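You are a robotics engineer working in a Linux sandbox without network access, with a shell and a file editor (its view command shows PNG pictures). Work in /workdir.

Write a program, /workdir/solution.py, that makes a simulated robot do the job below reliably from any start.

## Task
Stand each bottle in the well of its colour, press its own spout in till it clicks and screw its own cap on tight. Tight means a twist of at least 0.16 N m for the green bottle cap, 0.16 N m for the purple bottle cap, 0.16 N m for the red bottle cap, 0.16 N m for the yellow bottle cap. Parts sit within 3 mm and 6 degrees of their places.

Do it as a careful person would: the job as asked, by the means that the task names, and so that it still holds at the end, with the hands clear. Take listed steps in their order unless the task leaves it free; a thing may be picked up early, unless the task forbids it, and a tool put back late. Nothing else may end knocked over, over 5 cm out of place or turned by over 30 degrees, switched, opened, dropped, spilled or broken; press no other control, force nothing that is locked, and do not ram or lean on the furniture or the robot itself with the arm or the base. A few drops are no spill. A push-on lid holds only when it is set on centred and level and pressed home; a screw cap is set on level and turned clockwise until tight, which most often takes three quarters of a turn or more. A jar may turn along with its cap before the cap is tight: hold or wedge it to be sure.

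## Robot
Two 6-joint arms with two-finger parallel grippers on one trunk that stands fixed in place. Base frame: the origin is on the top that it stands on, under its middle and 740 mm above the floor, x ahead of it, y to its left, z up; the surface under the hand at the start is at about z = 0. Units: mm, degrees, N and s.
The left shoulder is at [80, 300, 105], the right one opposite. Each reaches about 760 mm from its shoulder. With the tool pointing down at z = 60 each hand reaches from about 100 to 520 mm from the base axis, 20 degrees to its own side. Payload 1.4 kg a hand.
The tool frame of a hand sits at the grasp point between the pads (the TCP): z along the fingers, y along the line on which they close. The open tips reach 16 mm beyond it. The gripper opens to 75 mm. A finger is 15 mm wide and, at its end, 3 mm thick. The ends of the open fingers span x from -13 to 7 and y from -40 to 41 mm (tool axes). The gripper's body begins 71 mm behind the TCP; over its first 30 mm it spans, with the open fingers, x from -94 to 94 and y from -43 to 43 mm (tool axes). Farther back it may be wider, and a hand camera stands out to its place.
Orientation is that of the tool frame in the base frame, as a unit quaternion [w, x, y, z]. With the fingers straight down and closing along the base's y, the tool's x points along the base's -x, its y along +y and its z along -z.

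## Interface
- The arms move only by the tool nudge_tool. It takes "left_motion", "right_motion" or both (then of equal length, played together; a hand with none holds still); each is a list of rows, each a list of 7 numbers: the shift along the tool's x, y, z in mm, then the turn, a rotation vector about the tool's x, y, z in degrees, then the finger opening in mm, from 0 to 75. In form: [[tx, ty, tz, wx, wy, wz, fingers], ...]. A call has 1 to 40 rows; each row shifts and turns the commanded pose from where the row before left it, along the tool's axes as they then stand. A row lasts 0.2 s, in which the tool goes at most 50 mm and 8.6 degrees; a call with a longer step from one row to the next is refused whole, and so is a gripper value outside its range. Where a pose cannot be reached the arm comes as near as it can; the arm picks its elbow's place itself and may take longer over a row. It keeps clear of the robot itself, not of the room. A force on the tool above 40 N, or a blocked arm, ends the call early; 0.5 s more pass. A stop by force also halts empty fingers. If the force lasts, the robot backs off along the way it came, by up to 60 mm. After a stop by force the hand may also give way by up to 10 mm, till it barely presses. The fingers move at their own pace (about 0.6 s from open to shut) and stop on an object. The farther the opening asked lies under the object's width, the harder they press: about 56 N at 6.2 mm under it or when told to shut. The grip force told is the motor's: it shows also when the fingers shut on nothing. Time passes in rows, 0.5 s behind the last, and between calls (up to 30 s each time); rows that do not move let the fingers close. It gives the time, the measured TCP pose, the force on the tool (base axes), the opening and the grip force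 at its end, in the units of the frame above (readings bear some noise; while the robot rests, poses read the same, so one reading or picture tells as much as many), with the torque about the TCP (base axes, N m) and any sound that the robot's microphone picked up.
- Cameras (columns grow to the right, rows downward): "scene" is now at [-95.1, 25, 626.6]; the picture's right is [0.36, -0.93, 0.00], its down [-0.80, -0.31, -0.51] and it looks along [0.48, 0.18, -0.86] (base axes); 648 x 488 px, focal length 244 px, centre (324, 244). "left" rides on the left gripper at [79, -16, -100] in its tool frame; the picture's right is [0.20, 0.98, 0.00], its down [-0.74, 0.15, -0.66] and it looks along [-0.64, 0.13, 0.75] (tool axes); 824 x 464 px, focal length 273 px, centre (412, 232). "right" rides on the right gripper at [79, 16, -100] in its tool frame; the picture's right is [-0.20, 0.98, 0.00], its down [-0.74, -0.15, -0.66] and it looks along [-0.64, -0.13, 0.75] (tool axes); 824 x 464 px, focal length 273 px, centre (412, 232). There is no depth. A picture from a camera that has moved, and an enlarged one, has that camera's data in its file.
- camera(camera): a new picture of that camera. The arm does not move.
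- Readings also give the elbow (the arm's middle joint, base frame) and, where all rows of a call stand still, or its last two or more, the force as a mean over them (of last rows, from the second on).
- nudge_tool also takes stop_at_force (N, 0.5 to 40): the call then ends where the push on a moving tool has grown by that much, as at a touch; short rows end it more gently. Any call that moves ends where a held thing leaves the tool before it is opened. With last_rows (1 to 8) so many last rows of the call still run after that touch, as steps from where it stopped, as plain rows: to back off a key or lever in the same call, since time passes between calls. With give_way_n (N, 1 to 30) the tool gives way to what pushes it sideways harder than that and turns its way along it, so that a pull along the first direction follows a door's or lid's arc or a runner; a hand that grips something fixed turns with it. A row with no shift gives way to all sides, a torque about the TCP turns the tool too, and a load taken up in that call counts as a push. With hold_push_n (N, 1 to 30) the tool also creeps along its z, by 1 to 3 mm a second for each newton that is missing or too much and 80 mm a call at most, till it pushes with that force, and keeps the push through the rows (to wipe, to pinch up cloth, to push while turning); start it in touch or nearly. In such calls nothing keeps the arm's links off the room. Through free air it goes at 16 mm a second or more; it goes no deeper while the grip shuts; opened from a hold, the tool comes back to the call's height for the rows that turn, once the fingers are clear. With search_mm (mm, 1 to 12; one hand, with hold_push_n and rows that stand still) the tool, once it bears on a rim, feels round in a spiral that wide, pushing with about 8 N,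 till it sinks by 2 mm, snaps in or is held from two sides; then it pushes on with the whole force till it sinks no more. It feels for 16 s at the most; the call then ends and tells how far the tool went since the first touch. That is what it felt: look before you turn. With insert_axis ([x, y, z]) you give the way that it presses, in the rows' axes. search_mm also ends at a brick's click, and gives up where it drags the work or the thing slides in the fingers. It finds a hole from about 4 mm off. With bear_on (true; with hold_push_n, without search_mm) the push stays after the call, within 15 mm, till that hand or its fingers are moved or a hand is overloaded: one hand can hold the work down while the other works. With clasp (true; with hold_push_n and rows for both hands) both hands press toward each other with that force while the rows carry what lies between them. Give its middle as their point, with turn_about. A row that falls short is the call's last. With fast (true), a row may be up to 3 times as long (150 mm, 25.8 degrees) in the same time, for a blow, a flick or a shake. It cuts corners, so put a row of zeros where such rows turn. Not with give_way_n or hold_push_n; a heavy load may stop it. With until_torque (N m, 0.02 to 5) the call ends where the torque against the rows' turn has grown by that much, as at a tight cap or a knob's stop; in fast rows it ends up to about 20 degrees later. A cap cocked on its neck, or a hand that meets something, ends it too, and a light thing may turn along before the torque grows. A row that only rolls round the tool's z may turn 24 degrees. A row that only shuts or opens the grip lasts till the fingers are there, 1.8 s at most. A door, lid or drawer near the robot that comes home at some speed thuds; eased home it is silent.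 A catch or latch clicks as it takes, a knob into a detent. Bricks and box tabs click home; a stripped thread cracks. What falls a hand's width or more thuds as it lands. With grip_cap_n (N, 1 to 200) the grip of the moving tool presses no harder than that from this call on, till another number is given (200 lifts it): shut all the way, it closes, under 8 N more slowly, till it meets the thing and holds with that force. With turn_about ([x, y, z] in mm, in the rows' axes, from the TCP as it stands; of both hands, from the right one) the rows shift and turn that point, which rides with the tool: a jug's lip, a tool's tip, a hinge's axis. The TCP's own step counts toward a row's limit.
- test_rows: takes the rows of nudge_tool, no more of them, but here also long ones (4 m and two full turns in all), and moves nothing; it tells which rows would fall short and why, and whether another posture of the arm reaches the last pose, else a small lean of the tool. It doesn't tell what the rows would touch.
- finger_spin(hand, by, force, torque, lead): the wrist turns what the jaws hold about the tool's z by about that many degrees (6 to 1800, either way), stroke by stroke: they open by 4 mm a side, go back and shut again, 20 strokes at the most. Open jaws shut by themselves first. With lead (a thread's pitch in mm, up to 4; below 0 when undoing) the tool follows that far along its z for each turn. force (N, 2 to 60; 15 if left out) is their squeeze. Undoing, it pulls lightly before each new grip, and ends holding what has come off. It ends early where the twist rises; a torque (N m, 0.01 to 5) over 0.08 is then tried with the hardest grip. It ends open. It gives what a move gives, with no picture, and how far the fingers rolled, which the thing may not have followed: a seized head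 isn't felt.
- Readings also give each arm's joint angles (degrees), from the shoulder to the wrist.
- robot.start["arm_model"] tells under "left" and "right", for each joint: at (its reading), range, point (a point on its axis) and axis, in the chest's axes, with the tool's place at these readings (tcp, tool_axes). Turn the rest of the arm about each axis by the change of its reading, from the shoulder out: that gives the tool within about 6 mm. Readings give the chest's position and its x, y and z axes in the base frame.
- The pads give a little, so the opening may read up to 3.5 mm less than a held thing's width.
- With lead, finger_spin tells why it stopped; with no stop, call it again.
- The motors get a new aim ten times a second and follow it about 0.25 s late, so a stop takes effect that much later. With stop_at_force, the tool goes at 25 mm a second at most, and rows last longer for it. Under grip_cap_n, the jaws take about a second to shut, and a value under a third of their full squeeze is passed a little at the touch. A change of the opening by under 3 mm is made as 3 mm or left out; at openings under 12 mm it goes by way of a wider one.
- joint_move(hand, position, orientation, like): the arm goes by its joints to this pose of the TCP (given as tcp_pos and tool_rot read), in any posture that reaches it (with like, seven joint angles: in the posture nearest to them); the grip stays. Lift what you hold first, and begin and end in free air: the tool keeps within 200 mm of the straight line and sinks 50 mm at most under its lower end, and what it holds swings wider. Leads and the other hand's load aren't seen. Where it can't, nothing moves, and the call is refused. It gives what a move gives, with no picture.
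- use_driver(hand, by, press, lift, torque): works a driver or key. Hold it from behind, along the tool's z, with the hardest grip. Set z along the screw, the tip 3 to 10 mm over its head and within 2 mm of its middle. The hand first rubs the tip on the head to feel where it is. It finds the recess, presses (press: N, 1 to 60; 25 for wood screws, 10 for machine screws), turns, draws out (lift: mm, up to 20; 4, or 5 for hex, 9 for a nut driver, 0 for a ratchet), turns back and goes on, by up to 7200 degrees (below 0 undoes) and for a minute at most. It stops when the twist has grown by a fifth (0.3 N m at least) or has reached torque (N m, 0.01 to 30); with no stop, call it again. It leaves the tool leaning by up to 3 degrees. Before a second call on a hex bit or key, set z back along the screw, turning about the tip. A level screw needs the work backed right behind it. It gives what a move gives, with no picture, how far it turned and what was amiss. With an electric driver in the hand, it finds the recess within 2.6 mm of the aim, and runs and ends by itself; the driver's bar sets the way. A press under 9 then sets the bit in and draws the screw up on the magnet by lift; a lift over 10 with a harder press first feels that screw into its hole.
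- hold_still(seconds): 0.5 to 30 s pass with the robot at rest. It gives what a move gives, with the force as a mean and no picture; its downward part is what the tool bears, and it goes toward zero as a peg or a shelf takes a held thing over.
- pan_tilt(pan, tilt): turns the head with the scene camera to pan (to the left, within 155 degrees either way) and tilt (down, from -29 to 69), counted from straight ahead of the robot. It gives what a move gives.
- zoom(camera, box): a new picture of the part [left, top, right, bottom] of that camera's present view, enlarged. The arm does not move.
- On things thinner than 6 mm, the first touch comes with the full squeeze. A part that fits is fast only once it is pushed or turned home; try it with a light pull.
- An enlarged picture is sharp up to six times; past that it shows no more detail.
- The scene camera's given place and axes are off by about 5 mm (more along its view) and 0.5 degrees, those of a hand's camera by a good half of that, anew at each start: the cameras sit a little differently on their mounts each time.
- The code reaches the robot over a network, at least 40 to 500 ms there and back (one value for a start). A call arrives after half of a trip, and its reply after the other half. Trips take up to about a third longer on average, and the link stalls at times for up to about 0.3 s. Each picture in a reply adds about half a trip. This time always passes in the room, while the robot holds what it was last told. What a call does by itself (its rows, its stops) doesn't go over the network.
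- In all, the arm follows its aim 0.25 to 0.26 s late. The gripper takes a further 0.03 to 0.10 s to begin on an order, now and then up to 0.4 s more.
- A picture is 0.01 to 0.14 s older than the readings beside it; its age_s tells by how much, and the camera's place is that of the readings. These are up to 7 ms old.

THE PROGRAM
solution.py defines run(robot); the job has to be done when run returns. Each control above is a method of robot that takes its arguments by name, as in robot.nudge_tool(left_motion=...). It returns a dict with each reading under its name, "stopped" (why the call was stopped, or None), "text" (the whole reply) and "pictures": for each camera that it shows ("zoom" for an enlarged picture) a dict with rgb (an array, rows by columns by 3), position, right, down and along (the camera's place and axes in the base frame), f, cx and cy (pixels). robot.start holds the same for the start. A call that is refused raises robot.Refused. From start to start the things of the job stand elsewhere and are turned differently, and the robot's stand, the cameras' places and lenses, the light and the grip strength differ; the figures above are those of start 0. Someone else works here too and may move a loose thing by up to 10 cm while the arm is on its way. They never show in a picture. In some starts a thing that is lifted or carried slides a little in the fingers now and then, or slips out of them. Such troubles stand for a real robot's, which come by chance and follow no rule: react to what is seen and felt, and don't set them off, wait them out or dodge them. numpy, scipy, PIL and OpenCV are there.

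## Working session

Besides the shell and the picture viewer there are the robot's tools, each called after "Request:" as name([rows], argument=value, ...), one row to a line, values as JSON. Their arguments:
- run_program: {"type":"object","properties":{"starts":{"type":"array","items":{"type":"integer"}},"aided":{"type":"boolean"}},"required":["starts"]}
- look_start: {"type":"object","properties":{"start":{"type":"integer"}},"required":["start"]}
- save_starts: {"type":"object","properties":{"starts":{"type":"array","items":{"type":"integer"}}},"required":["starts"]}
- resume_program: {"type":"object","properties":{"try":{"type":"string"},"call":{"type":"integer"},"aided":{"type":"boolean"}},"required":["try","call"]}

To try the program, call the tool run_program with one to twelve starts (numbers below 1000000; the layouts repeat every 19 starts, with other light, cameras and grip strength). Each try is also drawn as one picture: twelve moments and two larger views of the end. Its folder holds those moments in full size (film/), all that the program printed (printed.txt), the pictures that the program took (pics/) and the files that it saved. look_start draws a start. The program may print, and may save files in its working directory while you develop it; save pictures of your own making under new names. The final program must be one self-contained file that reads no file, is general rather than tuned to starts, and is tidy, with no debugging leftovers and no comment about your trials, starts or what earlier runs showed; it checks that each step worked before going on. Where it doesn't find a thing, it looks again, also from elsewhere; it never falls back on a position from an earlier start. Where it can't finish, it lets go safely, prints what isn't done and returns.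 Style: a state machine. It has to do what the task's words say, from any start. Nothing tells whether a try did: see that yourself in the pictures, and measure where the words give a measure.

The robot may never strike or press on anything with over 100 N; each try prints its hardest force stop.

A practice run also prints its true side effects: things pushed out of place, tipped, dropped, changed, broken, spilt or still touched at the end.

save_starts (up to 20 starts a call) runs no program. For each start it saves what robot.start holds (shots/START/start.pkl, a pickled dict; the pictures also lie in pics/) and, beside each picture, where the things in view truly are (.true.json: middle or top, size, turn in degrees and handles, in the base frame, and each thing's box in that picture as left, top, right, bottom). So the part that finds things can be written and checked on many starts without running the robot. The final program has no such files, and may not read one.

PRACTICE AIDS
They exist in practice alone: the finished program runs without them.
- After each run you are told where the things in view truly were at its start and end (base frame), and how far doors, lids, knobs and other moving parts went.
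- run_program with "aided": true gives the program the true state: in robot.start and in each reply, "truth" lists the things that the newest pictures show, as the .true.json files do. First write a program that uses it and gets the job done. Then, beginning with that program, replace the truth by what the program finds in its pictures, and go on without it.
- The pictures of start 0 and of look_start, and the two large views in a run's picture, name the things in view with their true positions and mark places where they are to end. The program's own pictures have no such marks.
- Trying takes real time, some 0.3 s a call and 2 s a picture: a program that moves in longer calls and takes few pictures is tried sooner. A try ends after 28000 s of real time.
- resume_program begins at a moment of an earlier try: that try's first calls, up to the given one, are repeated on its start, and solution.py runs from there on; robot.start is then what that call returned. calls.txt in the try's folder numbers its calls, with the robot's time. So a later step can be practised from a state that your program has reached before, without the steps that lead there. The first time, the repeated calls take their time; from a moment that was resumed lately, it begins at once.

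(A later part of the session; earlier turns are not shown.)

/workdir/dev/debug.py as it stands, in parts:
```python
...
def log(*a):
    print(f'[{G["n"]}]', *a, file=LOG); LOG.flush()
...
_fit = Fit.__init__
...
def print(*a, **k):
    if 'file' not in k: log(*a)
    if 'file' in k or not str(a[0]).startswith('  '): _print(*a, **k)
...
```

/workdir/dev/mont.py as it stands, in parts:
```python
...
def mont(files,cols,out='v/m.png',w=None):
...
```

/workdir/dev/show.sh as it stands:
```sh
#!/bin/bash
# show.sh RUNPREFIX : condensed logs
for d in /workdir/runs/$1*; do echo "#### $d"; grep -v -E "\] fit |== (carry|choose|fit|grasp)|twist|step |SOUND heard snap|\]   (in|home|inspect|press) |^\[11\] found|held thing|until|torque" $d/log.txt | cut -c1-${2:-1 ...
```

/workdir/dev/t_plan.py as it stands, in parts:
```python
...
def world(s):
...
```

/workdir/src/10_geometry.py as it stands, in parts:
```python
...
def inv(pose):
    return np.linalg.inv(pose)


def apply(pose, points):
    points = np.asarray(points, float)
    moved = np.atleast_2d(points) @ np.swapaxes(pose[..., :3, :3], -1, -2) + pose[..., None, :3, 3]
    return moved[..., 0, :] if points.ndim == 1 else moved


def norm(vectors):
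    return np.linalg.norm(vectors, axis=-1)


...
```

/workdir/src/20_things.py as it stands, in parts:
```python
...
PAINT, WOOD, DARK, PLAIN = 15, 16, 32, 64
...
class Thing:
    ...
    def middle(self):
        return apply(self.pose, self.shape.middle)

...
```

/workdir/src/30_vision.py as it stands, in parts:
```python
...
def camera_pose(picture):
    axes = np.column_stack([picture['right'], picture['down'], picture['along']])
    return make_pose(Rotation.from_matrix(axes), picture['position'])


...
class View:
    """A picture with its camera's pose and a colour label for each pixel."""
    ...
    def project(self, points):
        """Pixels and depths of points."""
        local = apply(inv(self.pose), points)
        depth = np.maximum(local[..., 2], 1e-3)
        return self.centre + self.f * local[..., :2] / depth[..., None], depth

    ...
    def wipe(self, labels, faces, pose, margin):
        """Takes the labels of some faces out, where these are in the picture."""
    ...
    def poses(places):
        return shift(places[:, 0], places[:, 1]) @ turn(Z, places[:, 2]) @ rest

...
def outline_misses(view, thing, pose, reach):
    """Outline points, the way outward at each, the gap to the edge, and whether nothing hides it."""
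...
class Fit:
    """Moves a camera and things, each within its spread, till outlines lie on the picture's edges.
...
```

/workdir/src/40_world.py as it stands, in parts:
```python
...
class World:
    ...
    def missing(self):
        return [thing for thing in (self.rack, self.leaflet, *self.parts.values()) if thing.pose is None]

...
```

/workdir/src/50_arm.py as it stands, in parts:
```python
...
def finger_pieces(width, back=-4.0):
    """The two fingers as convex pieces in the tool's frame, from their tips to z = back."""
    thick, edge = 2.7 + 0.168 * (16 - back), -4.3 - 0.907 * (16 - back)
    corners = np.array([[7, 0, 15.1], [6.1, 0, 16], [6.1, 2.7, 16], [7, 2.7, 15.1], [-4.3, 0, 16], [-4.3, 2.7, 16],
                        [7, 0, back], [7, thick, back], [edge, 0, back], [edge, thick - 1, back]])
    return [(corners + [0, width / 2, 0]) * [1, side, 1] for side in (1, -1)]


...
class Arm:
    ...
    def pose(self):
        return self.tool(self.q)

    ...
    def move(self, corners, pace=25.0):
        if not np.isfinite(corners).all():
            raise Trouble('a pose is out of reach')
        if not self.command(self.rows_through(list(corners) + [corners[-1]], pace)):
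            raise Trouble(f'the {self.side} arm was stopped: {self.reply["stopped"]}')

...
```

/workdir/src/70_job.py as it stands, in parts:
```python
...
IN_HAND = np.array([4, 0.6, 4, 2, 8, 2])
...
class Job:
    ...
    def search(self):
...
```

```bash
cd /workdir; cat dev/lib.py dev/t_plan.py; cat dev/mont.py
```

```text
import glob,pickle,sys,time,json
for f in sorted(glob.glob('/workdir/src/[0-9]*.py')): exec(compile(open(f).read(),f,'exec'))
sys.path.insert(0,'/workdir/dev')
from mont import mont
np.set_printoptions(precision=1,suppress=True,linewidth=170)
def draw(v,things,poses=None):
    im=np.clip(v.rgb,0,255).astype(np.uint8)
    for k,t in enumerate(things):
        M=t.pose if poses is None else poses[k]
        if M is None: continue
        for pieces,_ in t.faces:
            P,_=outline(v,[apply(M,p) for p in pieces])
            for p in v.project(P)[0]: cv2.circle(im,tuple(np.round(p).astype(int)),0,(0,255,255))
    return im
def tname(p): return p.name.replace('cap','bottle cap')
def tpose(p,t):
    c=t['centre'];h=p.shape.height
    if t['tilt']>45: return shift(c[0],c[1],p.shape.radius+t['foot_top_z'][0])@turn(Z,t['yaw']+180)@turn(Y,90)@shift(z=-h/2)
    return shift(c[0],c[1],t['foot_top_z'][0])@turn(Z,t['yaw'])
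exec(open('dev/lib.py').read())
import os
class Rob:
    def __init__(s,n): s.start=pickle.load(open(f'shots/{n}/start.pkl','rb'))
def setq(a,q):
    M=a.base@chain(np.array(q,float))[3];a.reply={a.side+'_tcp_pos':M[:3,3],a.side+'_tool_rot':np.roll(Rotation.from_matrix(M[:3,:3]).as_quat(),1),a.side+'_grip_width':75};a.aim=a.reading=M
def world(s):
    f=f'data/w{s}.pkl';d=pickle.load(open(f'data/m{s}.pkl','rb'))
    if not os.path.exists(f):
        p=stitch(d['tiles']);v=View(p,white_of(d['full']['rgb']),camera_pose(p));w=World();w.find_fixtures(v);w.update(v)
        e=np.median([p.middle-d['truth'][tname(p)]['centre'] for p in w.parts.values() if p.pose is not None and tname(p) in d['truth']],0)
        P={t.name:shift(-e[0],-e[1])@t.pose for t in w.things()}
        P.update({p.name:tpose(p,d['truth'][tname(p)]) for p in w.parts.values() if tname(p) in d['truth']});pickle.dump(P,open(f,'wb'))
    P=pickle.load(open(f,'rb'));w=World()
    for t in (w.rack,w.board,w.leaflet,*w.parts.values()): t.pose=P.get(t.name)
    w.wells={c:shift(x,0,WELL_FLOOR) for c,x in zip(COLOURS,WELL_X)}
    r=Rob(s);arms=[Arm(r,h) for h in('left','right')]
    for a in arms: setq(a,[58*a.sign,-20,12,82,0,0])
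    return w,arms
if __name__=='__main__':
  for s in map(int,sys.argv[1:]):
    t0=time.time();w,arms=world(s);out=[]
    for kind,z in(('bottle',0),('spout',NECK_TOP-PLUG_LENGTH+3),('cap',CAP_SEAT+8)):
        todo=[w.parts[kind,c] for c in COLOURS]
        while todo:
            R=[]
            for p in todo:
                T=w.rack.pose@w.wells[p.colour]@shift(z=z)
                for a,o in(arms,arms[::-1]):
                    sp=Space(w,a,o,[p]+[w.parts[k,p.colour] for k in('bottle','spout')]*0);H=HOLDS[kind]
                    A=hold_costs(sp,p.pose,H)[0].min(1)
                    sp=Space(w,a,o,[p]+[w.parts['bottle',p.colour]]*(kind=='spout'));B=hold_costs(sp,T,H)[0].min(1)
                    C=A+B+[h.cost for h in H];i=C.argmin();R.append((C[i],p,a.side[0],H[i],T,A.min()))
            c,p,side,h,T,_=min(R,key=lambda r:r[0])
            out.append(f'{p.colour[0]}{kind[0]}:{side}{h.lean}{"n"*(h.width==23)}/{c:.0f}' if c<99 else f'{p.colour[0]}{kind[0]}:STAGE({min(r[5] for r in R if r[1] is p):.0f})')
            p.pose=T;todo.remove(p)
    print(s,f'{time.time()-t0:.0f}s',' '.join(out))
import sys
from PIL import Image, ImageDraw
def mont(files,cols,out='v/m.png',w=None):
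    ims=[Image.open(f).convert('RGB') if isinstance(f,str) else Image.fromarray(f) for f in files]
    w=w or max(i.width for i in ims)
    ims=[i.resize((w,int(i.height*w/i.width)),Image.LANCZOS) if i.width!=w else i for i in ims]
    h=max(i.height for i in ims)
    im=Image.new('RGB',(w*cols,h*((len(ims)+cols-1)//cols)))
    for k,(i,f) in enumerate(zip(ims,files)):
        if isinstance(f,str): ImageDraw.Draw(i).text((3,3),f.split('/')[-1],fill=(255,0,255))
        im.paste(i,((k%cols)*w,(k//cols)*h))
    im.save(out)
if __name__=='__main__':
    mont(sys.argv[3:],int(sys.argv[1]),w=int(sys.argv[2]) or None)
```

```bash
cd /workdir; dev/show.sh 023_start3 150 | head -90; dev/show.sh 023_start0 150 | head -80
```

```text
#### /workdir/runs/023_start3
[0] == fold t=0 cpu=0
[2] == survey t=9 cpu=0
[12] == calibrate t=0 cpu=4
[27] == calibrate t=0 cpu=9
[42] == approach red bottle left  cost 2.3 w36 o50.0 pitch 68 t=0 cpu=16
[84] == approach purple bottle left  cost 2.3 w36 o50.0 pitch 68 t=0 cpu=21
[115]   wiggled [ 0.1 -0.8 15.1] [-0.8, 0.0, -1.8]
[117]   wiggled [ 0.6 -0.9  4.3] [-0.7, 0.3, -2.0]
[125] == approach green bottle left  cost 2.6 w36 o50.0 pitch 68 t=0 cpu=26
[164] == approach yellow bottle left  cost 3.4 w36 o50.0 pitch 38 t=0 cpu=31
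[170] changed yellow bottle [694.2 364.1  44. ] [692.3 354.8  18. ] dot 0.0 ev 0.00
[173] approach: the yellow bottle is gone
[173] == recover t=0 cpu=32
[177] found yellow bottle [708.9 399.7  43.9] tilt 4 ev 0.00
[179] == approach yellow bottle left  cost 2.9 w36 o50.0 pitch 36 t=0 cpu=35
[222] == approach yellow spout right  cost 4.2 w20.4 o34.4 pitch 69 t=0 cpu=38
[267] == press t=0 cpu=39
[294] == approach red spout right  cost 5.3 w20.4 o34.4 pitch 82 t=0 cpu=41
[300] changed red spout [ 198.5 -199.7   10.2] [ 150.1 -184.4   10.3] dot 1.0 ev 0.00
[331] == press t=0 cpu=42
[364] == approach green spout left stage cost 14.7 w32 o48.0 pitch 45 t=0 cpu=47
[387] == lay_down t=643 cpu=47
[400] changed green spout [341.2 312.1  10.3] [325.7 318.   10.4] dot 1.0 ev 0.00
[402] == approach green spout left  cost 4.1 w20.4 o34.4 pitch 69 t=0 cpu=48
[439]   wiggled [-0.1  0.1  2.9] [-0.8, 0.1, -0.3]
[444] == press t=0 cpu=50
[467] == approach purple spout left stage cost 8.1 w20.4 o34.4 pitch 80 t=0 cpu=53
[470] STOP None [('left hand out of reach, approached as far as the arm can', 'row 4 (row 4: the arm would meet the other arm; short by 8.0 mm and 1.0
[470] approach: the left arm was stopped: None
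[470] == recover t=768 cpu=53
[472] STOP None [('left hand out of reach, approached as far as the arm can', 'row 1 (row 1: the arm would meet the other arm; short by 6.0 mm and 0.0
[472] recover: the left arm was stopped: None
[472] == recover t=769 cpu=53
[476] == approach purple spout left stage cost 8.7 w20.4 o34.4 pitch 60 t=0 cpu=56
[501] == lay_down t=826 cpu=57
[512] == approach purple spout left  cost 4.2 w20.4 o34.4 pitch 80 t=0 cpu=58
[549] == press t=0 cpu=60
[570] == approach purple cap right  cost 3.1 w32 o46.0 pitch 69 t=0 cpu=61
[606]   wiggled [-1.7 -0.8 -0.2] [-0.8, -2.3, -1.1]
[611] == screw t=0 cpu=63
[666] == approach yellow cap left  cost 3.9 w32 o46.0 pitch 81 t=0 cpu=65
[699]   wiggled [-0.7  0.7 15.7] [-0.6, 0.3, -0.7]
[701]   wiggled [-0.7  0.2  5.6] [-0.8, 0.8, 1.1]
[703]   wiggled [ 0.9 -1.2  2.8] [-0.1, 0.1, 0.6]
[708] == screw t=0 cpu=67
[757] == approach red cap left  cost 4.2 w32 o46.0 pitch 61 t=0 cpu=70
[793] == screw t=0 cpu=72
[840] == approach green cap left  cost 5.1 w32 o46.0 pitch 50 t=0 cpu=74
[881]   wiggled [-1.1 -1.1 15.5] [-2.5, 0.5, 0.1]
[886]   wiggled [ 0.4 -2.  15.1] [-6.2, -3.4, -0.3]
[894]   wiggled [-1.7  0.9 15.4] [1.6, 0.0, 1.7]
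[911]   wiggled [-0.4 -2.3 15.6] [-0.6, 0.0, 1.0]
[925] == screw t=0 cpu=76
[991] == report t=1899 cpu=77
[991] All bottles stand in their wells, with spouts in and caps tight.
#### /workdir/runs/023_start0
[0] == fold t=0 cpu=1
[2] == survey t=8 cpu=1
[12] == calibrate t=0 cpu=5
[17] changed purple cap [582.9 125.   16. ] [570.6 122.2  15.9] dot 1.0 ev 1.82
[21] changed purple cap [570.6 122.2  15.9] [583.8 125.5  15.9] dot 1.0 ev 1.68
[27] == calibrate t=0 cpu=10
[42] == approach red bottle left  cost 2.2 w36 o50.0 pitch 70 t=0 cpu=17
[44] changed yellow bottle [713.5 136.2  44.1] [698.4 129.3  44. ] dot 1.0 ev 0.00
[67] changed yellow bottle [705.5 135.4  44. ] [718.2 134.   44.2] dot 1.0 ev 0.00
[82] found purple spout [452.2 108.6  10.3] tilt 90 ev 0.00
[82] == approach purple cap left stage cost 6.7 w32 o46.0 pitch 61 t=0 cpu=23
[107] == lay_down t=199 cpu=24
[119] == approach purple bottle left  cost 2.6 w36 o50.0 pitch 57 t=0 cpu=25
[162] == approach green bottle left  cost 2.6 w36 o50.0 pitch 58 t=0 cpu=28
[188] changed green cap [480.8  41.5  15.1] [505.2 221.9  24. ] dot -0.9 ev 0.00
[188] changed green spout [421.1  62.2  10.3] [428.5  53.   10.3] dot -1.0 ev 0.00
[191] changed green cap [505.6 222.4  24. ] [499.9 226.9  24.1] dot -1.0 ev 0.21
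[207] found green cap [480.4  42.   16. ] tilt 89 ev 0.47
[207] changed green spout [428.5  53.   10.3] [420.7  62.5  10.3] dot -1.0 ev 0.00
[207] found purple spout [452.4 108.6  10.3] tilt 90 ev 0.00
[207] found red spout [361.6   8.2  10.3] tilt 90 ev 0.00
[207] == approach yellow bottle left  cost 6.0 w23 o37.0 pitch 30 t=0 cpu=32
[241]   wiggled [ 0.9 -0.6 18.4] [-0.1, -0.6, -0.4]
[250] found green spout [420.9  62.3  10.3] tilt 90 ev 0.00
[250] == approach yellow spout right  cost 4.9 w20.4 o34.4 pitch 78 t=0 cpu=35
[278]   wiggled [-2.4 -1.1 -0.4] [-0.7, -1.3, -0.3]
[283] == press t=0 cpu=37
[305] == approach red spout left  cost 6.8 w20.4 o34.4 pitch 78 t=0 cpu=39
[334] == press t=0 cpu=40
[354] == approach green spout right stage cost 10.1 w20.4 o34.4 pitch 59 t=0 cpu=43
[379] == lay_down t=618 cpu=44
[387] found red cap [252.9 233.2  15.9] tilt 89 ev 0.00
[389] changed red cap [247.7 228.2  15.9] [237.2 230.4  16. ] dot 0.5 ev 1.82
[389] == approach green spout left  cost 4.6 w20.4 o34.4 pitch 79 t=0 cpu=44
[420]   wiggled [-0.8  0.9  1.4] [-3.1, -1.6, -0.4]
[425] == press t=0 cpu=46
[444] == approach purple spout left stage cost 12.2 w20.4 o36.4 pitch 81 t=0 cpu=54
[466] == lay_down t=762 cpu=55
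[481] == approach purple spout left  cost 4.2 w20.4 o34.4 pitch 69 t=0 cpu=56
[518] == press t=0 cpu=58
[541] == approach yellow cap right  cost 2.7 w32 o46.0 pitch 73 t=0 cpu=59
[569]   wiggled [-2.2 -2.1  7.3] [-0.5, -1.0, -0.9]
[575] == screw t=0 cpu=61
[628] == approach red cap left  cost 3.3 w32 o46.0 pitch 81 t=0 cpu=64
[634] approach: the red cap is gone
[634] == recover t=0 cpu=64
[638] found red cap [310.4 173.4  16. ] tilt 90 ev 1.59
[640] == approach green cap left  cost 4.0 w32 o46.0 pitch 62 t=0 cpu=65
[678]   wiggled [-0.3  0.1  0.1] [-0.6, -0.3, -0.2]
[683] == screw t=0 cpu=67
[736] == approach purple cap right  cost 4.0 w32 o46.0 pitch 81 t=0 cpu=69
[771]   wiggled [-1.3 -1.1 24. ] [0.7, 0.8, -0.4]
[773]   wiggled [-0.9 -1.1 18.1] [0.0, -0.3, 0.2]
[775]   wiggled [-0.5 -0.6 11.4] [-0.2, -0.4, 0.0]
[777]   wiggled [-1.5 -1.1  5.5] [-0.6, -1.6, -0.4]
[779]   wiggled [-1.7 -1.2  4.3] [0.0, -0.5, 0.6]
[783]   wiggled [-1.2 -3.  25.6] [0.8, -0.5, -0.1]
[785]   wiggled [-1.7 -3.4 12.9] [0.6, 0.3, 0.5]
[787]   wiggled [-1.4 -3.   4. ] [0.9, 0.7, 0.1]
[793] == screw t=0 cpu=71
[852] == approach red cap left stage cost 7.3 w32 o46.0 pitch 61 t=0 cpu=93
[870] == lay_down t=1660 cpu=96
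[885] == approach red cap right  cost 2.8 w32 o46.0 pitch 60 t=0 cpu=96
[928] == screw t=0 cpu=97
[980] == report t=1910 cpu=99
[980] All bottles stand in their wells, with spouts in and caps tight.
```

```bash
cd /workdir; dev/show.sh 023_start16 150 | awk -F'[][]' '$2<800' | head -90; cd runs/023_start16; python ../../dev/mont.py 3 600 d0219_fit.jpg d0393_fit.jpg d0396_fit.jpg d0401_fit.jpg d0403_fit.jpg d0470_fit.jpg d0490_fit.jpg d0494_fit.jpg d0712_fit.jpg 2>&1 | tail -1; ls v 2>/dev/null
```

```text
#### /workdir/runs/023_start16
[0] == fold t=0 cpu=1
[2] == survey t=9 cpu=1
[11] == search t=0 cpu=5
[22] found green bottle [183.8 581.8  44. ] tilt 2 ev 0.00
[45] found yellow bottle [371.6 557.6  44. ] tilt 1 ev 0.00
[45] found red spout [  141.8 -1113.6    10.3] tilt 90 ev 0.00
[47] == calibrate t=0 cpu=9
[58] found yellow spout [362.8 222.   10.3] tilt 90 ev 0.00
[62] == calibrate t=0 cpu=13
[70] found green cap [396.7 383.9  16. ] tilt 90 ev 1.53
[79] found green cap [396.9 384.5  15.9] tilt 89 ev 0.27
[79] == search t=0 cpu=17
[115] == search t=0 cpu=20
[151] == search t=0 cpu=23
[187] == approach green spout left stage cost 17.9 w10 o17.0 pitch 89 t=0 cpu=34
[208] == lay_down t=284 cpu=35
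[221] == approach green bottle left  cost 2.3 w36 o50.0 pitch 68 t=0 cpu=37
[224] found purple bottle [391.2 624.7  43.9] tilt 1 ev 0.00
[265] == approach purple bottle left  cost 2.2 w36 o50.0 pitch 69 t=0 cpu=39
[306] == approach yellow bottle left  cost 2.3 w36 o50.0 pitch 70 t=0 cpu=46
[349] == approach red bottle left  cost 2.9 w36 o50.0 pitch 69 t=0 cpu=49
[393] == approach green spout left  cost 5.4 w20.4 o34.4 pitch 58 t=0 cpu=51
[396] changed green spout [371.5 124.   15.3] [375.6 121.2  10.3] dot -0.0 ev 0.00
[396] approach: the green spout cannot be taken as planned
[396] == recover t=0 cpu=51
[401] changed green spout [376.  121.   10.2] [371.  124.4  16. ] dot -0.0 ev 0.00
[401] == approach green spout left  cost 5.4 w20.4 o34.4 pitch 60 t=0 cpu=52
[403] changed green spout [371.  124.4  16. ] [378.1 124.7  10.3] dot -0.0 ev 0.00
[403] approach: the green spout cannot be taken as planned
[403] == recover t=0 cpu=53
[408] == approach purple spout left  cost 6.6 w20.4 o34.4 pitch 70 t=0 cpu=53
[434] changed green spout [376.7 124.6  10.3] [423.  396.9  10.3] dot 0.9 ev 0.00
[448] == press t=0 cpu=55
[464] found red cap [465.4 -84.4  16. ] tilt 90 ev 0.24
[464] changed green spout [423.  396.9  10.3] [370.7 124.7  16. ] dot -0.0 ev 0.00
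[464] == approach green spout left  cost 5.5 w20.4 o34.4 pitch 60 t=0 cpu=56
[467] changed red cap [465.4 -84.4  16. ] [465.5 -83.9  16. ] dot -1.0 ev 1.58
[467] changed green spout [370.7 124.7  16. ] [376.4 127.   10.3] dot 0.0 ev 0.00
[503]   wiggled [ 1.1 -0.6  6.7] [0.2, 0.5, 0.5]
[507]   wiggled [-1.3  2.1  9.4] [0.8, 1.0, 2.0]
[512]   wiggled [ 3.3 -0.   6.3] [-0.4, 0.7, 1.3]
[525]   wiggled [-0.1 -1.4  7.6] [-0.2, 0.8, 1.4]
[532]   wiggled [-2.2  2.5  9.8] [-0.4, -0.5, 0.4]
[538]   wiggled [ 4.6 -2.   6.5] [-0.6, 0.3, 1.2]
[550]   wiggled [0.5 1.1 9. ] [0.6, 0.5, 2.2]
[555]   wiggled [1.7 0.2 7.2] [0.0, 0.1, 0.4]
[557]   wiggled [2.2 0.2 6.9] [0.4, 0.2, 0.9]
[563]   wiggled [-4.   1.2  9.8] [-0.1, -0.9, 2.4]
[563] fit: the green spout does not go in
[563] == recover t=820 cpu=59
[566] == lay_down t=831 cpu=61
[579] changed green spout [176.4 390.7  10.3] [172.4 360.   10.3] dot -1.0 ev 0.00
[581] == approach yellow spout left  cost 7.0 w20.4 o34.4 pitch 79 t=0 cpu=62
[624]   wiggled [-1.   1.1  2.9] [-1.0, -3.9, -0.8]
[629] == press t=0 cpu=64
[649] == approach green spout left  cost 11.7 w20.4 o44.4 pitch 70 t=0 cpu=65
[653] approach: the green spout is gone
[653] == recover t=0 cpu=65
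[656] STOP stopped in row 1 (left hand): the arm was blocked (arm near the robot's body); the commanded pose is now the measured one [('left hand out 
[656] recover: the left arm was stopped: stopped in row 1 (left hand): the arm was blocked (arm near the robot's body); the commanded pose is now the 
[656] == recover t=954 cpu=65
[659] == search t=0 cpu=65
[695] == search t=0 cpu=69
[706] found green spout [150.7 523.5  16. ] tilt 0 ev 0.00
[709] == approach green spout left  cost 5.7 w20.4 o34.4 pitch 70 t=0 cpu=70
[712] changed green spout [150.7 523.5  16. ] [150.1 537.9  16. ] dot 1.0 ev 0.00
[726] grasp: the fingers closed to 14.2 mm on the green spout
[726] == recover t=1034 cpu=71
[732] == approach green spout left  cost 5.6 w20.4 o34.4 pitch 70 t=0 cpu=72
[735] changed green spout [152.2 546.7  16. ] [153.  548.4  10.3] dot 0.0 ev 0.00
[761]   wiggled [ 0.5 -0.6  2.3] [-0.2, -0.5, 0.5]
[766] == press t=0 cpu=74
[781] == approach red cap right stage cost 8.7 w32 o46.0 pitch 71 t=0 cpu=77
[783] changed green cap [397.4 384.9  15.1] [395.6 368.4  15.1] dot 1.0 ev 1.71
[799] == lay_down t=1143 cpu=78
FileNotFoundError: [Errno 2] No such file or directory: 'v/m.png'
```

```bash
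cd /workdir; R=runs/023_start16; python dev/mont.py 3 600 $R/d0219_fit.jpg $R/d0393_fit.jpg $R/d0396_fit.jpg $R/d0401_fit.jpg $R/d0403_fit.jpg $R/d0470_fit.jpg $R/d0490_fit.jpg $R/d0494_fit.jpg $R/d0712_fit.jpg; ls $R | head -20; ls $R/pics | head -5; ls $R/pics | wc -l
```

```text
calls.txt
d0011_fit.jpg
d0022_fit.jpg
d0033_fit.jpg
d0045_fit.jpg
d0047_fit.jpg
d0050_fit.jpg
d0052_fit.jpg
d0054_fit.jpg
d0056_fit.jpg
d0058_fit.jpg
d0060_fit.jpg
d0062_fit.jpg
d0066_fit.jpg
d0068_fit.jpg
d0070_fit.jpg
d0072_fit.jpg
d0074_fit.jpg
d0076_fit.jpg
d0079_fit.jpg
000_left.json
000_left.png
000_right.json
000_right.png
000_scene.json
1000
```

View /workdir/v/m.png

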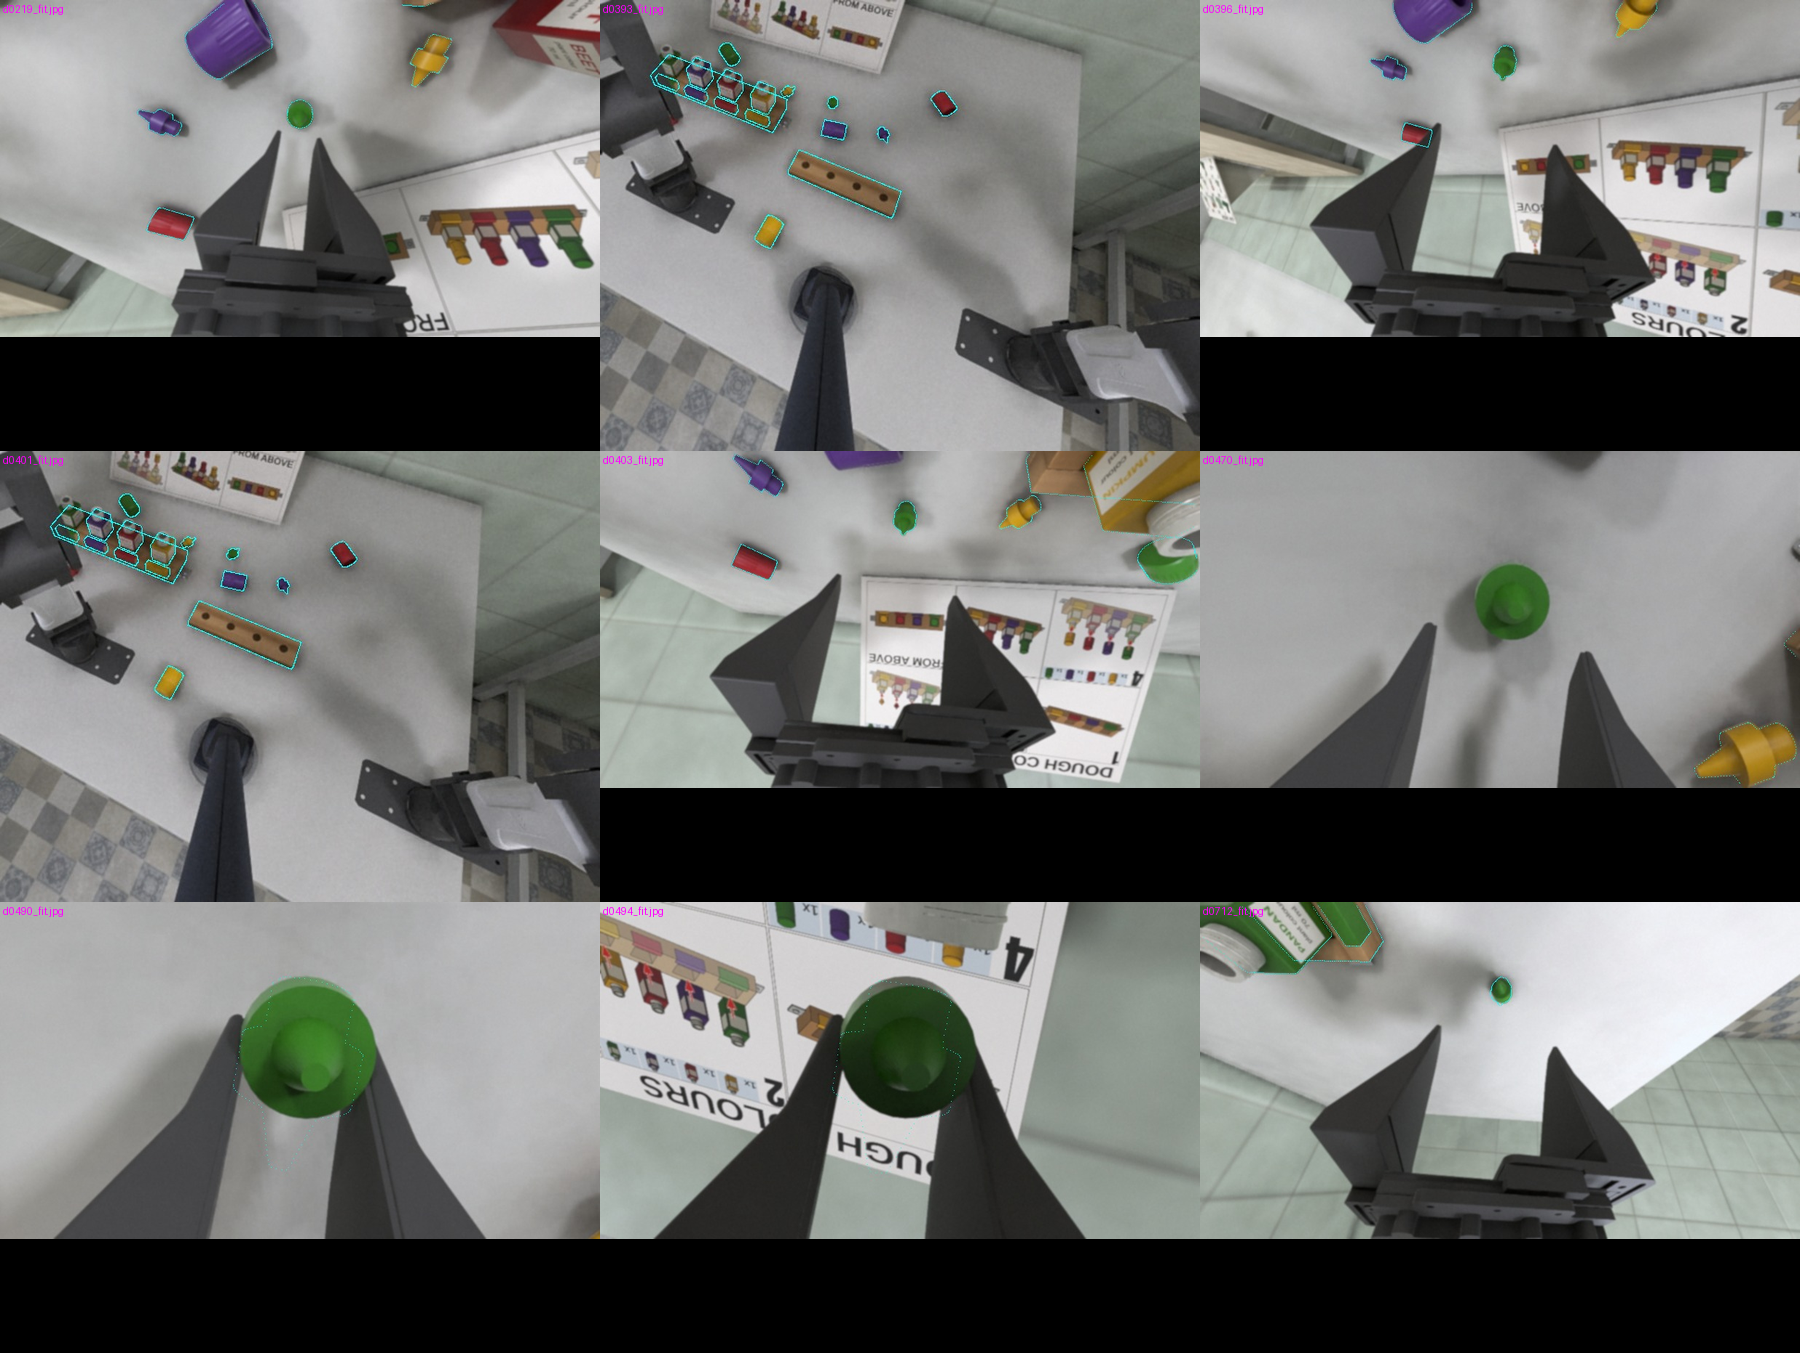

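```bash
cd /workdir; cat > dev/st.py <<'EOF'
exec(open('dev/lib.py').read())
from PIL import Image
class Rob:
    start=None
class U(pickle.Unpickler):
    def persistent_load(s,i): return Rob() if i=='R' else globals()[i[1]]
def rundir(run): return glob.glob(f'runs/{run}*')[0]
def load(run,n):
    d=rundir(run);f=[f for f in sorted(glob.glob(d+'/s[0-9]*.pkl')) if int(f.split('/')[-1][1:5])<=n][-1]
    return U(open(f,'rb')).load()[0]
def picture(run,n):
    f=[f for f in glob.glob(rundir(run)+f'/pics/{n:03d}_*.json') if 'true' not in f][0];p=json.load(open(f));p['rgb']=np.array(Image.open(f[:-4]+'png').convert('RGB'));return p
def trace(run): return pickle.load(open(rundir(run)+'/trace.pkl','rb'))
def handview(arm,p):
    arm.reading=camera_pose(p)@inv(arm.given_mount);v=View(p,arm.white,arm.pose@arm.mount)
    v.wipe(v.labels,[(finger_pieces(arm.width,-50),DARK|PLAIN)],arm.pose,1);return v
EOF
cat > /tmp/a.py <<'EOF'
exec(open('dev/st.py').read())
for run,ns in (('023_start3',(469,470,471,472,473)),('023_start16',(651,654,655,656))):
  for n,h,kw,r in trace(run):
    if n in ns:
        print(n,h,len(kw.get(h+'_motion',[])),r['left_tcp_pos'],r['left_joint angles'],r['right_tcp_pos'],r['right_joint angles'],r['stopped'],[r[k] for k in r if 'out of' in k])
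j=load('023_start3',470);print(j.move.tool, j.move.part.middle)
EOF
python /tmp/a.py; ls runs/023_start16/pics | sed -n '100,106p;995,1000p'; grep -n "" runs/023_start16/calls.txt | sed -n '394,397p' | cut -c1-200
```

```text
469 left 40 [191.1, -86.6, 139.3] [73.8, 26.3, 0.0, 68.3, 71.7, 87.6, -34.4] [159.5, -461.0, 202.3] [-58.4, -19.9, 0.0, 102.3, 81.6, 89.8, -0.1] None []
470 left 6 [107.7, -122.2, 126.0] [86.1, 30.0, 0.0, 65.7, 70.8, 87.4, -37.6] [159.4, -461.0, 202.3] [-58.4, -19.9, 0.0, 102.3, 81.6, 89.8, -0.1] None ['row 4 (row 4: the arm would meet the other arm; short by 8.0 mm and 1.0 degrees)']
471 left 2 [107.7, -122.1, 125.8] [86.1, 30.1, 0.0, 65.7, 70.8, 87.4, -37.6] [159.5, -461.0, 202.3] [-58.4, -19.9, 0.0, 102.3, 81.6, 89.8, -0.1] None []
472 left 6 [107.5, -122.4, 126.1] [86.2, 30.1, 0.0, 65.5, 70.8, 87.4, -37.6] [159.5, -461.0, 202.3] [-58.4, -19.9, 0.0, 102.3, 81.6, 89.8, -0.1] None ['row 1 (row 1: the arm would meet the other arm; short by 6.0 mm and 0.0 degrees)']
473 left 40 [198.7, 451.6, 202.3] [-47.1, -16.2, 0.0, 99.8, 80.8, 89.9, -2.4] [159.5, -461.0, 202.4] [-58.4, -19.9, 0.0, 102.3, 81.6, 89.8, -0.1] None []
651 left 3 [157.4, 459.6, 203.9] [-58.4, -20.3, 0.0, 102.1, 82.0, 90.1, -0.4] [160.9, -460.7, 203.8] [-57.7, -19.8, 0.0, 101.8, 81.8, 90.1, 0.0] None []
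654 left 2 [160.9, 343.0, 51.3] [16.6, -23.7, 0.0, 145.0, 69.8, 102.4, -53.2] [160.9, -460.7, 203.8] [-57.7, -19.8, 0.0, 101.8, 81.8, 90.1, 0.0] None []
655 left 3 [160.8, 343.4, 51.1] [16.6, -23.4, 0.0, 145.0, 69.8, 102.5, -53.1] [160.9, -460.7, 203.8] [-57.7, -19.8, 0.0, 101.8, 81.8, 90.1, 0.0] None []
656 left 6 [160.8, 343.4, 51.1] [16.6, -23.4, 0.0, 145.0, 69.8, 102.5, -53.1] [160.9, -460.7, 203.8] [-57.7, -19.8, 0.0, 101.8, 81.8, 90.1, 0.0] stopped in row 1 (left hand): the arm was blocked (arm near the robot's body); the commanded pose is now the measured one ["row 1 (row 1: the arm would meet the robot's body; short by 4.0 mm and 0.0 degrees)"]
[[   0.5    0.9   -0.1   94.6]
 [   0.9   -0.5   -0.2 -111.5]
 [  -0.2    0.    -1.    20.4]
 [   0.     0.     0.     1. ]] [  94.  -112.6   10.4]
079_zoom.png
082_zoom.json
082_zoom.png
084_zoom.json
084_zoom.png
087_zoom.json
087_zoom.png
984_zoom.json
984_zoom.png
996_zoom.json
996_zoom.png
998_zoom.json
998_zoom.png
394:394 534.4 s nudge_tool
395:395 539.7 s nudge_tool
396:396 539.8 s camera
397:397 541.2 s nudge_tool
```

```bash
cd /workdir; cat > /tmp/a.py <<'EOF'
exec(open('dev/st.py').read())
exec(open('dev/t_plan.py').read().split("if __name__")[0].split('\n',1)[1])
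import re,collections
A=collections.defaultdict(list)
for f in glob.glob('runs/023*/log.txt'):
    for l in open(f):
        m=re.search(r'\] \w+ (\w+):(\d\.\d+)\[',l)
        if m: A[m[1]].append(float(m[2]))
for k,v in A.items(): print(k,np.array(sorted(v))*100)
P=collections.defaultdict(list)
for s in range(19):
    w,arms=world(s)
    for p in w.parts.values():
        if p.pose is not None: P[p.kind].append(apply(inv(w.rack.pose),p.middle))
    print(s,w.rack.pose[:2,3],round(np.degrees(np.arctan2(*w.rack.pose[[1,0],0]))),'far:',[(p.name,p.middle[:2].round()) for p in w.parts.values() if p.pose is not None and min(norm(p.middle[:2]-[60,y]) for y in(300,-300))>640],'missing',[t.name for t in w.missing()])
for k,v in P.items(): print(k,np.min(v,0),np.max(v,0))
EOF
python /tmp/a.py
```

```text
bottle [22. 53. 58. 58. 58. 58. 59. 59. 59. 60. 60. 61. 61. 61. 62. 62. 62. 62. 63. 64. 64. 64. 66. 68. 68. 71. 77. 77. 78. 78. 79. 81.]
cap [27. 27. 40. 40. 42. 43. 44. 47. 51. 53. 54. 55. 55. 55. 56. 57. 57. 58. 58. 58. 58. 58. 60. 61. 61. 61. 61. 61. 62. 63. 63. 64. 64. 64. 64. 65. 65. 65. 65. 65. 66. 66.
 67. 67. 68. 68. 68. 69. 69. 69. 70. 70. 70. 71. 72. 74. 75. 75. 76. 76. 77. 78. 78. 79. 79.]
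spout [14. 14. 15. 16. 16. 20. 20. 26. 28. 32. 33. 35. 36. 36. 37. 37. 38. 41. 42. 43. 47. 48. 52. 53. 53. 54. 55. 58. 58. 59. 62. 62. 62. 62. 64. 64. 65. 65. 66. 67. 69. 71.
 72. 72. 72. 72. 74. 75. 78. 79. 81. 83. 89.]
0 [417.3 151. ] 45 far: [('yellow bottle', array([714., 129.]))] missing []
1 [416.8 150.5] 45 far: [] missing []
2 [ 381.5 -256.7] 135 far: [('red cap', array([ 679., -492.])), ('yellow cap', array([ 734., -569.])), ('red spout', array([ 736., -425.]))] missing []
3 [450.6 184.9] 45 far: [('yellow bottle', array([696., 376.]))] missing []
4 [451.5 186.1] 45 far: [('yellow bottle', array([812., 481.]))] missing []
5 [310.7  45. ] 45 far: [] missing []
6 [415.4 149.2] 45 far: [] missing []
7 [451.4 185. ] 45 far: [('yellow bottle', array([777., 362.]))] missing []
8 [ 378.  -112.2] 135 far: [('red cap', array([ 755., -323.]))] missing []
9 [451.1 186.7] 46 far: [('purple bottle', array([764., 355.]))] missing []
10 [416. 150.] 45 far: [] missing []
11 [451.  184.9] 45 far: [('green bottle', array([710., 383.])), ('purple bottle', array([787., 237.]))] missing []
12 [380.3 114.8] 45 far: [] missing []
13 [450.6 185.3] 45 far: [] missing []
14 [ 381.4 -112.6] 135 far: [('green cap', array([ 766., -284.])), ('red cap', array([ 707., -139.]))] missing []
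15 [381.9 116.1] 45 far: [('yellow bottle', array([725., 111.]))] missing []
16 [288.5 349.9] 90 far: [] missing []
17 [415.6 149.7] 45 far: [] missing []
18 [450.2 185.2] 45 far: [] missing []
bottle [-102.4 -246.7   44. ] [463.1 305.1  44. ]
cap [-484.2 -230.7   16. ] [137.9 234.7  16. ]
spout [-494.3 -248.4   10.3] [167.8 249.8  24. ]
```

```bash
cd /workdir; cat > /tmp/a.py <<'EOF'
import glob,re,sys
sys.path.insert(0,'dev')
from mont import mont
F=[]
for f in glob.glob('runs/023*/log.txt'):
    for l in open(f):
        m=re.search(r'^\[(\d+)\].*\] \w+ (\w+):(\d\.\d+)\[',l)
        if m and 0.21<float(m[3])<0.41: F.append(f[:-7]+f'd{int(m[1]):04d}_fit.jpg');print(F[-1],l[-45:-1])
mont(F[:15],5,w=380)
EOF
python /tmp/a.py
```

```text
runs/023_start0/d0106_fit.jpg ] [0. 0. 0.] purple cap:0.27[-0.5 -0.2  5.1]
runs/023_start0/d0108_fit.jpg ] [0. 0. 0.] purple cap:0.27[ 0.2  0.  -2. ]
runs/023_start0/d0378_fit.jpg  [0. 0. 0.] green spout:0.32[-0.6  0.1  0.1]
runs/023_start0/d0410_fit.jpg  [0. 0. 0.] green spout:0.28[-1.5 -0.1  1.8]
runs/023_start0/d0498_fit.jpg [0. 0. 0.] purple spout:0.38[-0.5  0.3 -0.1]
runs/023_start0/d0505_fit.jpg [0. 0. 0.] purple spout:0.35[ 0.9 -0.2 -0.9]
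runs/023_start1/d0189_fit.jpg 0. 0. 0.] purple bottle:0.22[ 5.2 -0.1 -0.1]
runs/023_start1/d0401_fit.jpg  [0. 0. 0.] green spout:0.26[-2.3  0.1 -2.3]
runs/023_start16/d0435_fit.jpg [0. 0. 0.] purple spout:0.37[ 0.1 -0.1 -0.4]
runs/023_start16/d0747_fit.jpg 0.] [0. 0. 0.] green spout:0.37[0.2 0.1 0.2]
runs/023_start16/d0752_fit.jpg 0.] [0. 0. 0.] green spout:0.33[0.2 0.1 0.1]
runs/023_start16/d1733_fit.jpg   0.] [0. 0. 0.] green cap:0.40[1.4 0.7 1.4]
runs/023_start3/d0424_fit.jpg  [0. 0. 0.] green spout:0.36[-2.2 -0.2  1.7]
runs/023_start3/d0429_fit.jpg  [0. 0. 0.] green spout:0.36[-0.4  0.1  0.5]
runs/023_start3/d0864_fit.jpg .] [0. 0. 0.] green cap:0.40[-0.7 -0.6  0.1]
```

View /workdir/v/m.png

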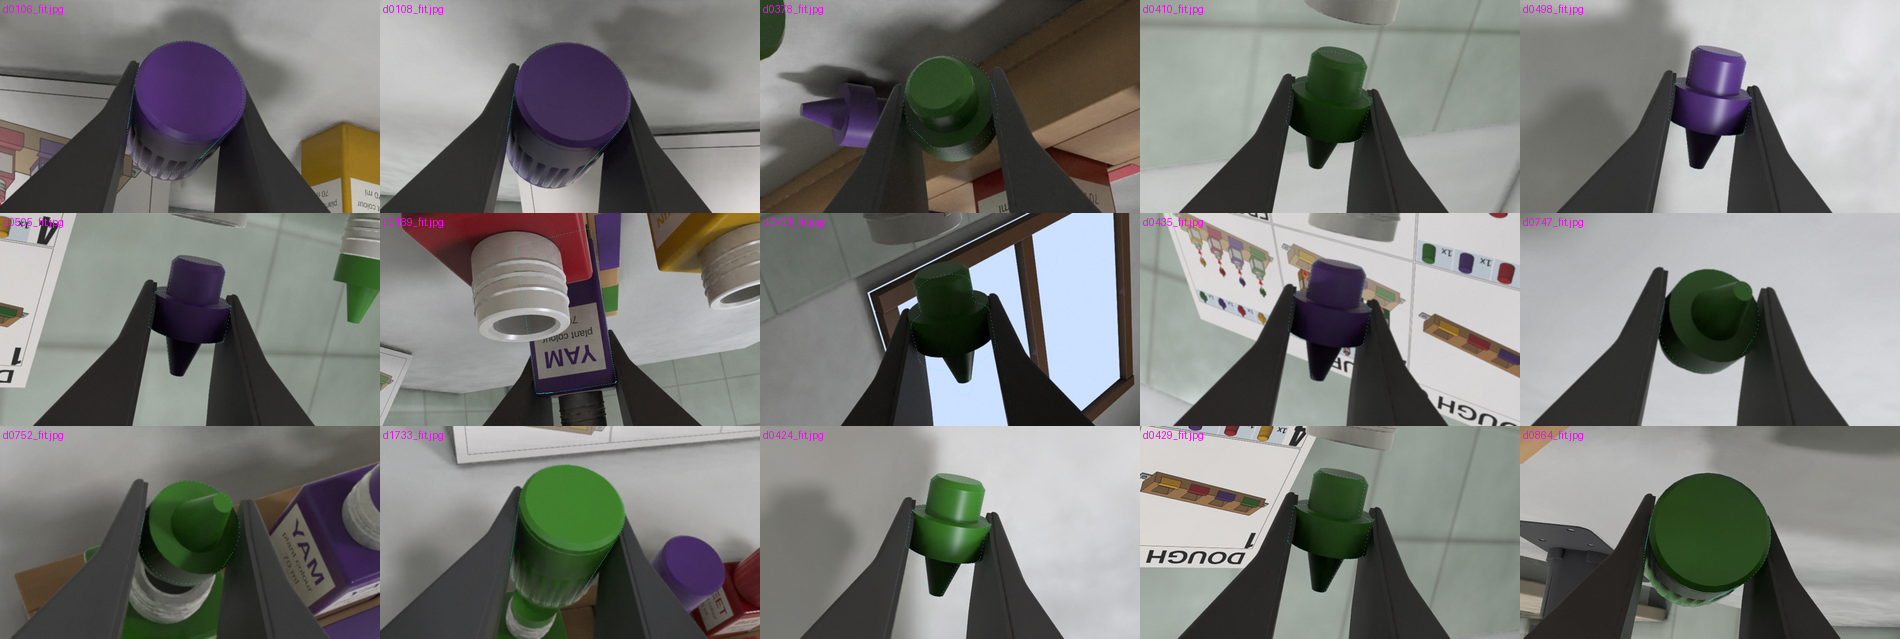

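```bash
cd /workdir; cat > /tmp/a.py <<'EOF'
exec(open('dev/st.py').read())
I=[]
for run,n in (('023_start0',410),('023_start3',424),('023_start0',106)):
    j=load(run,n+1);j=load(run,n+1) if j.move.part.held is not None else load(run,n+12);arm,part=j.move.arm,j.move.part
    v=handview(arm,picture(run,n));v.pose=arm.mount
    f=Fit(v,[(part,part.held,IN_HAND)],reaches=(5,3,2,1,.6));print(f.agreement,v.f)
    pts,ways,gap,ins=outline_misses(v,part,f.poses[0],.6)
    im=np.clip(v.rgb*1.5,0,255).astype(np.uint8)
    L=np.zeros_like(im);L[v.labels==part.bits]=(0,200,0);L[v.labels==DARK]=(60,60,60);L[v.labels==PLAIN]=(200,200,200)
    for p,g in zip(v.project(pts)[0],gap):
        for x in (im,L): cv2.circle(x,tuple(np.round(p).astype(int)),2,(255,0,0) if np.isnan(g) else (0,0,255) if abs(g)<.4 else (255,255,0),-1)
    I+=[im[:,170:650],L[:,170:650]]
mont(I,3*2,w=320)
EOF
python /tmp/a.py
```

```text
Traceback (most recent call last):
  File "/tmp/a.py", line 5, in <module>
    v=handview(arm,picture(run,n));v.pose=arm.mount
                   ~~~~~~~^^^^^^^
  File "<string>", line 12, in picture
IndexError: list index out of range
```

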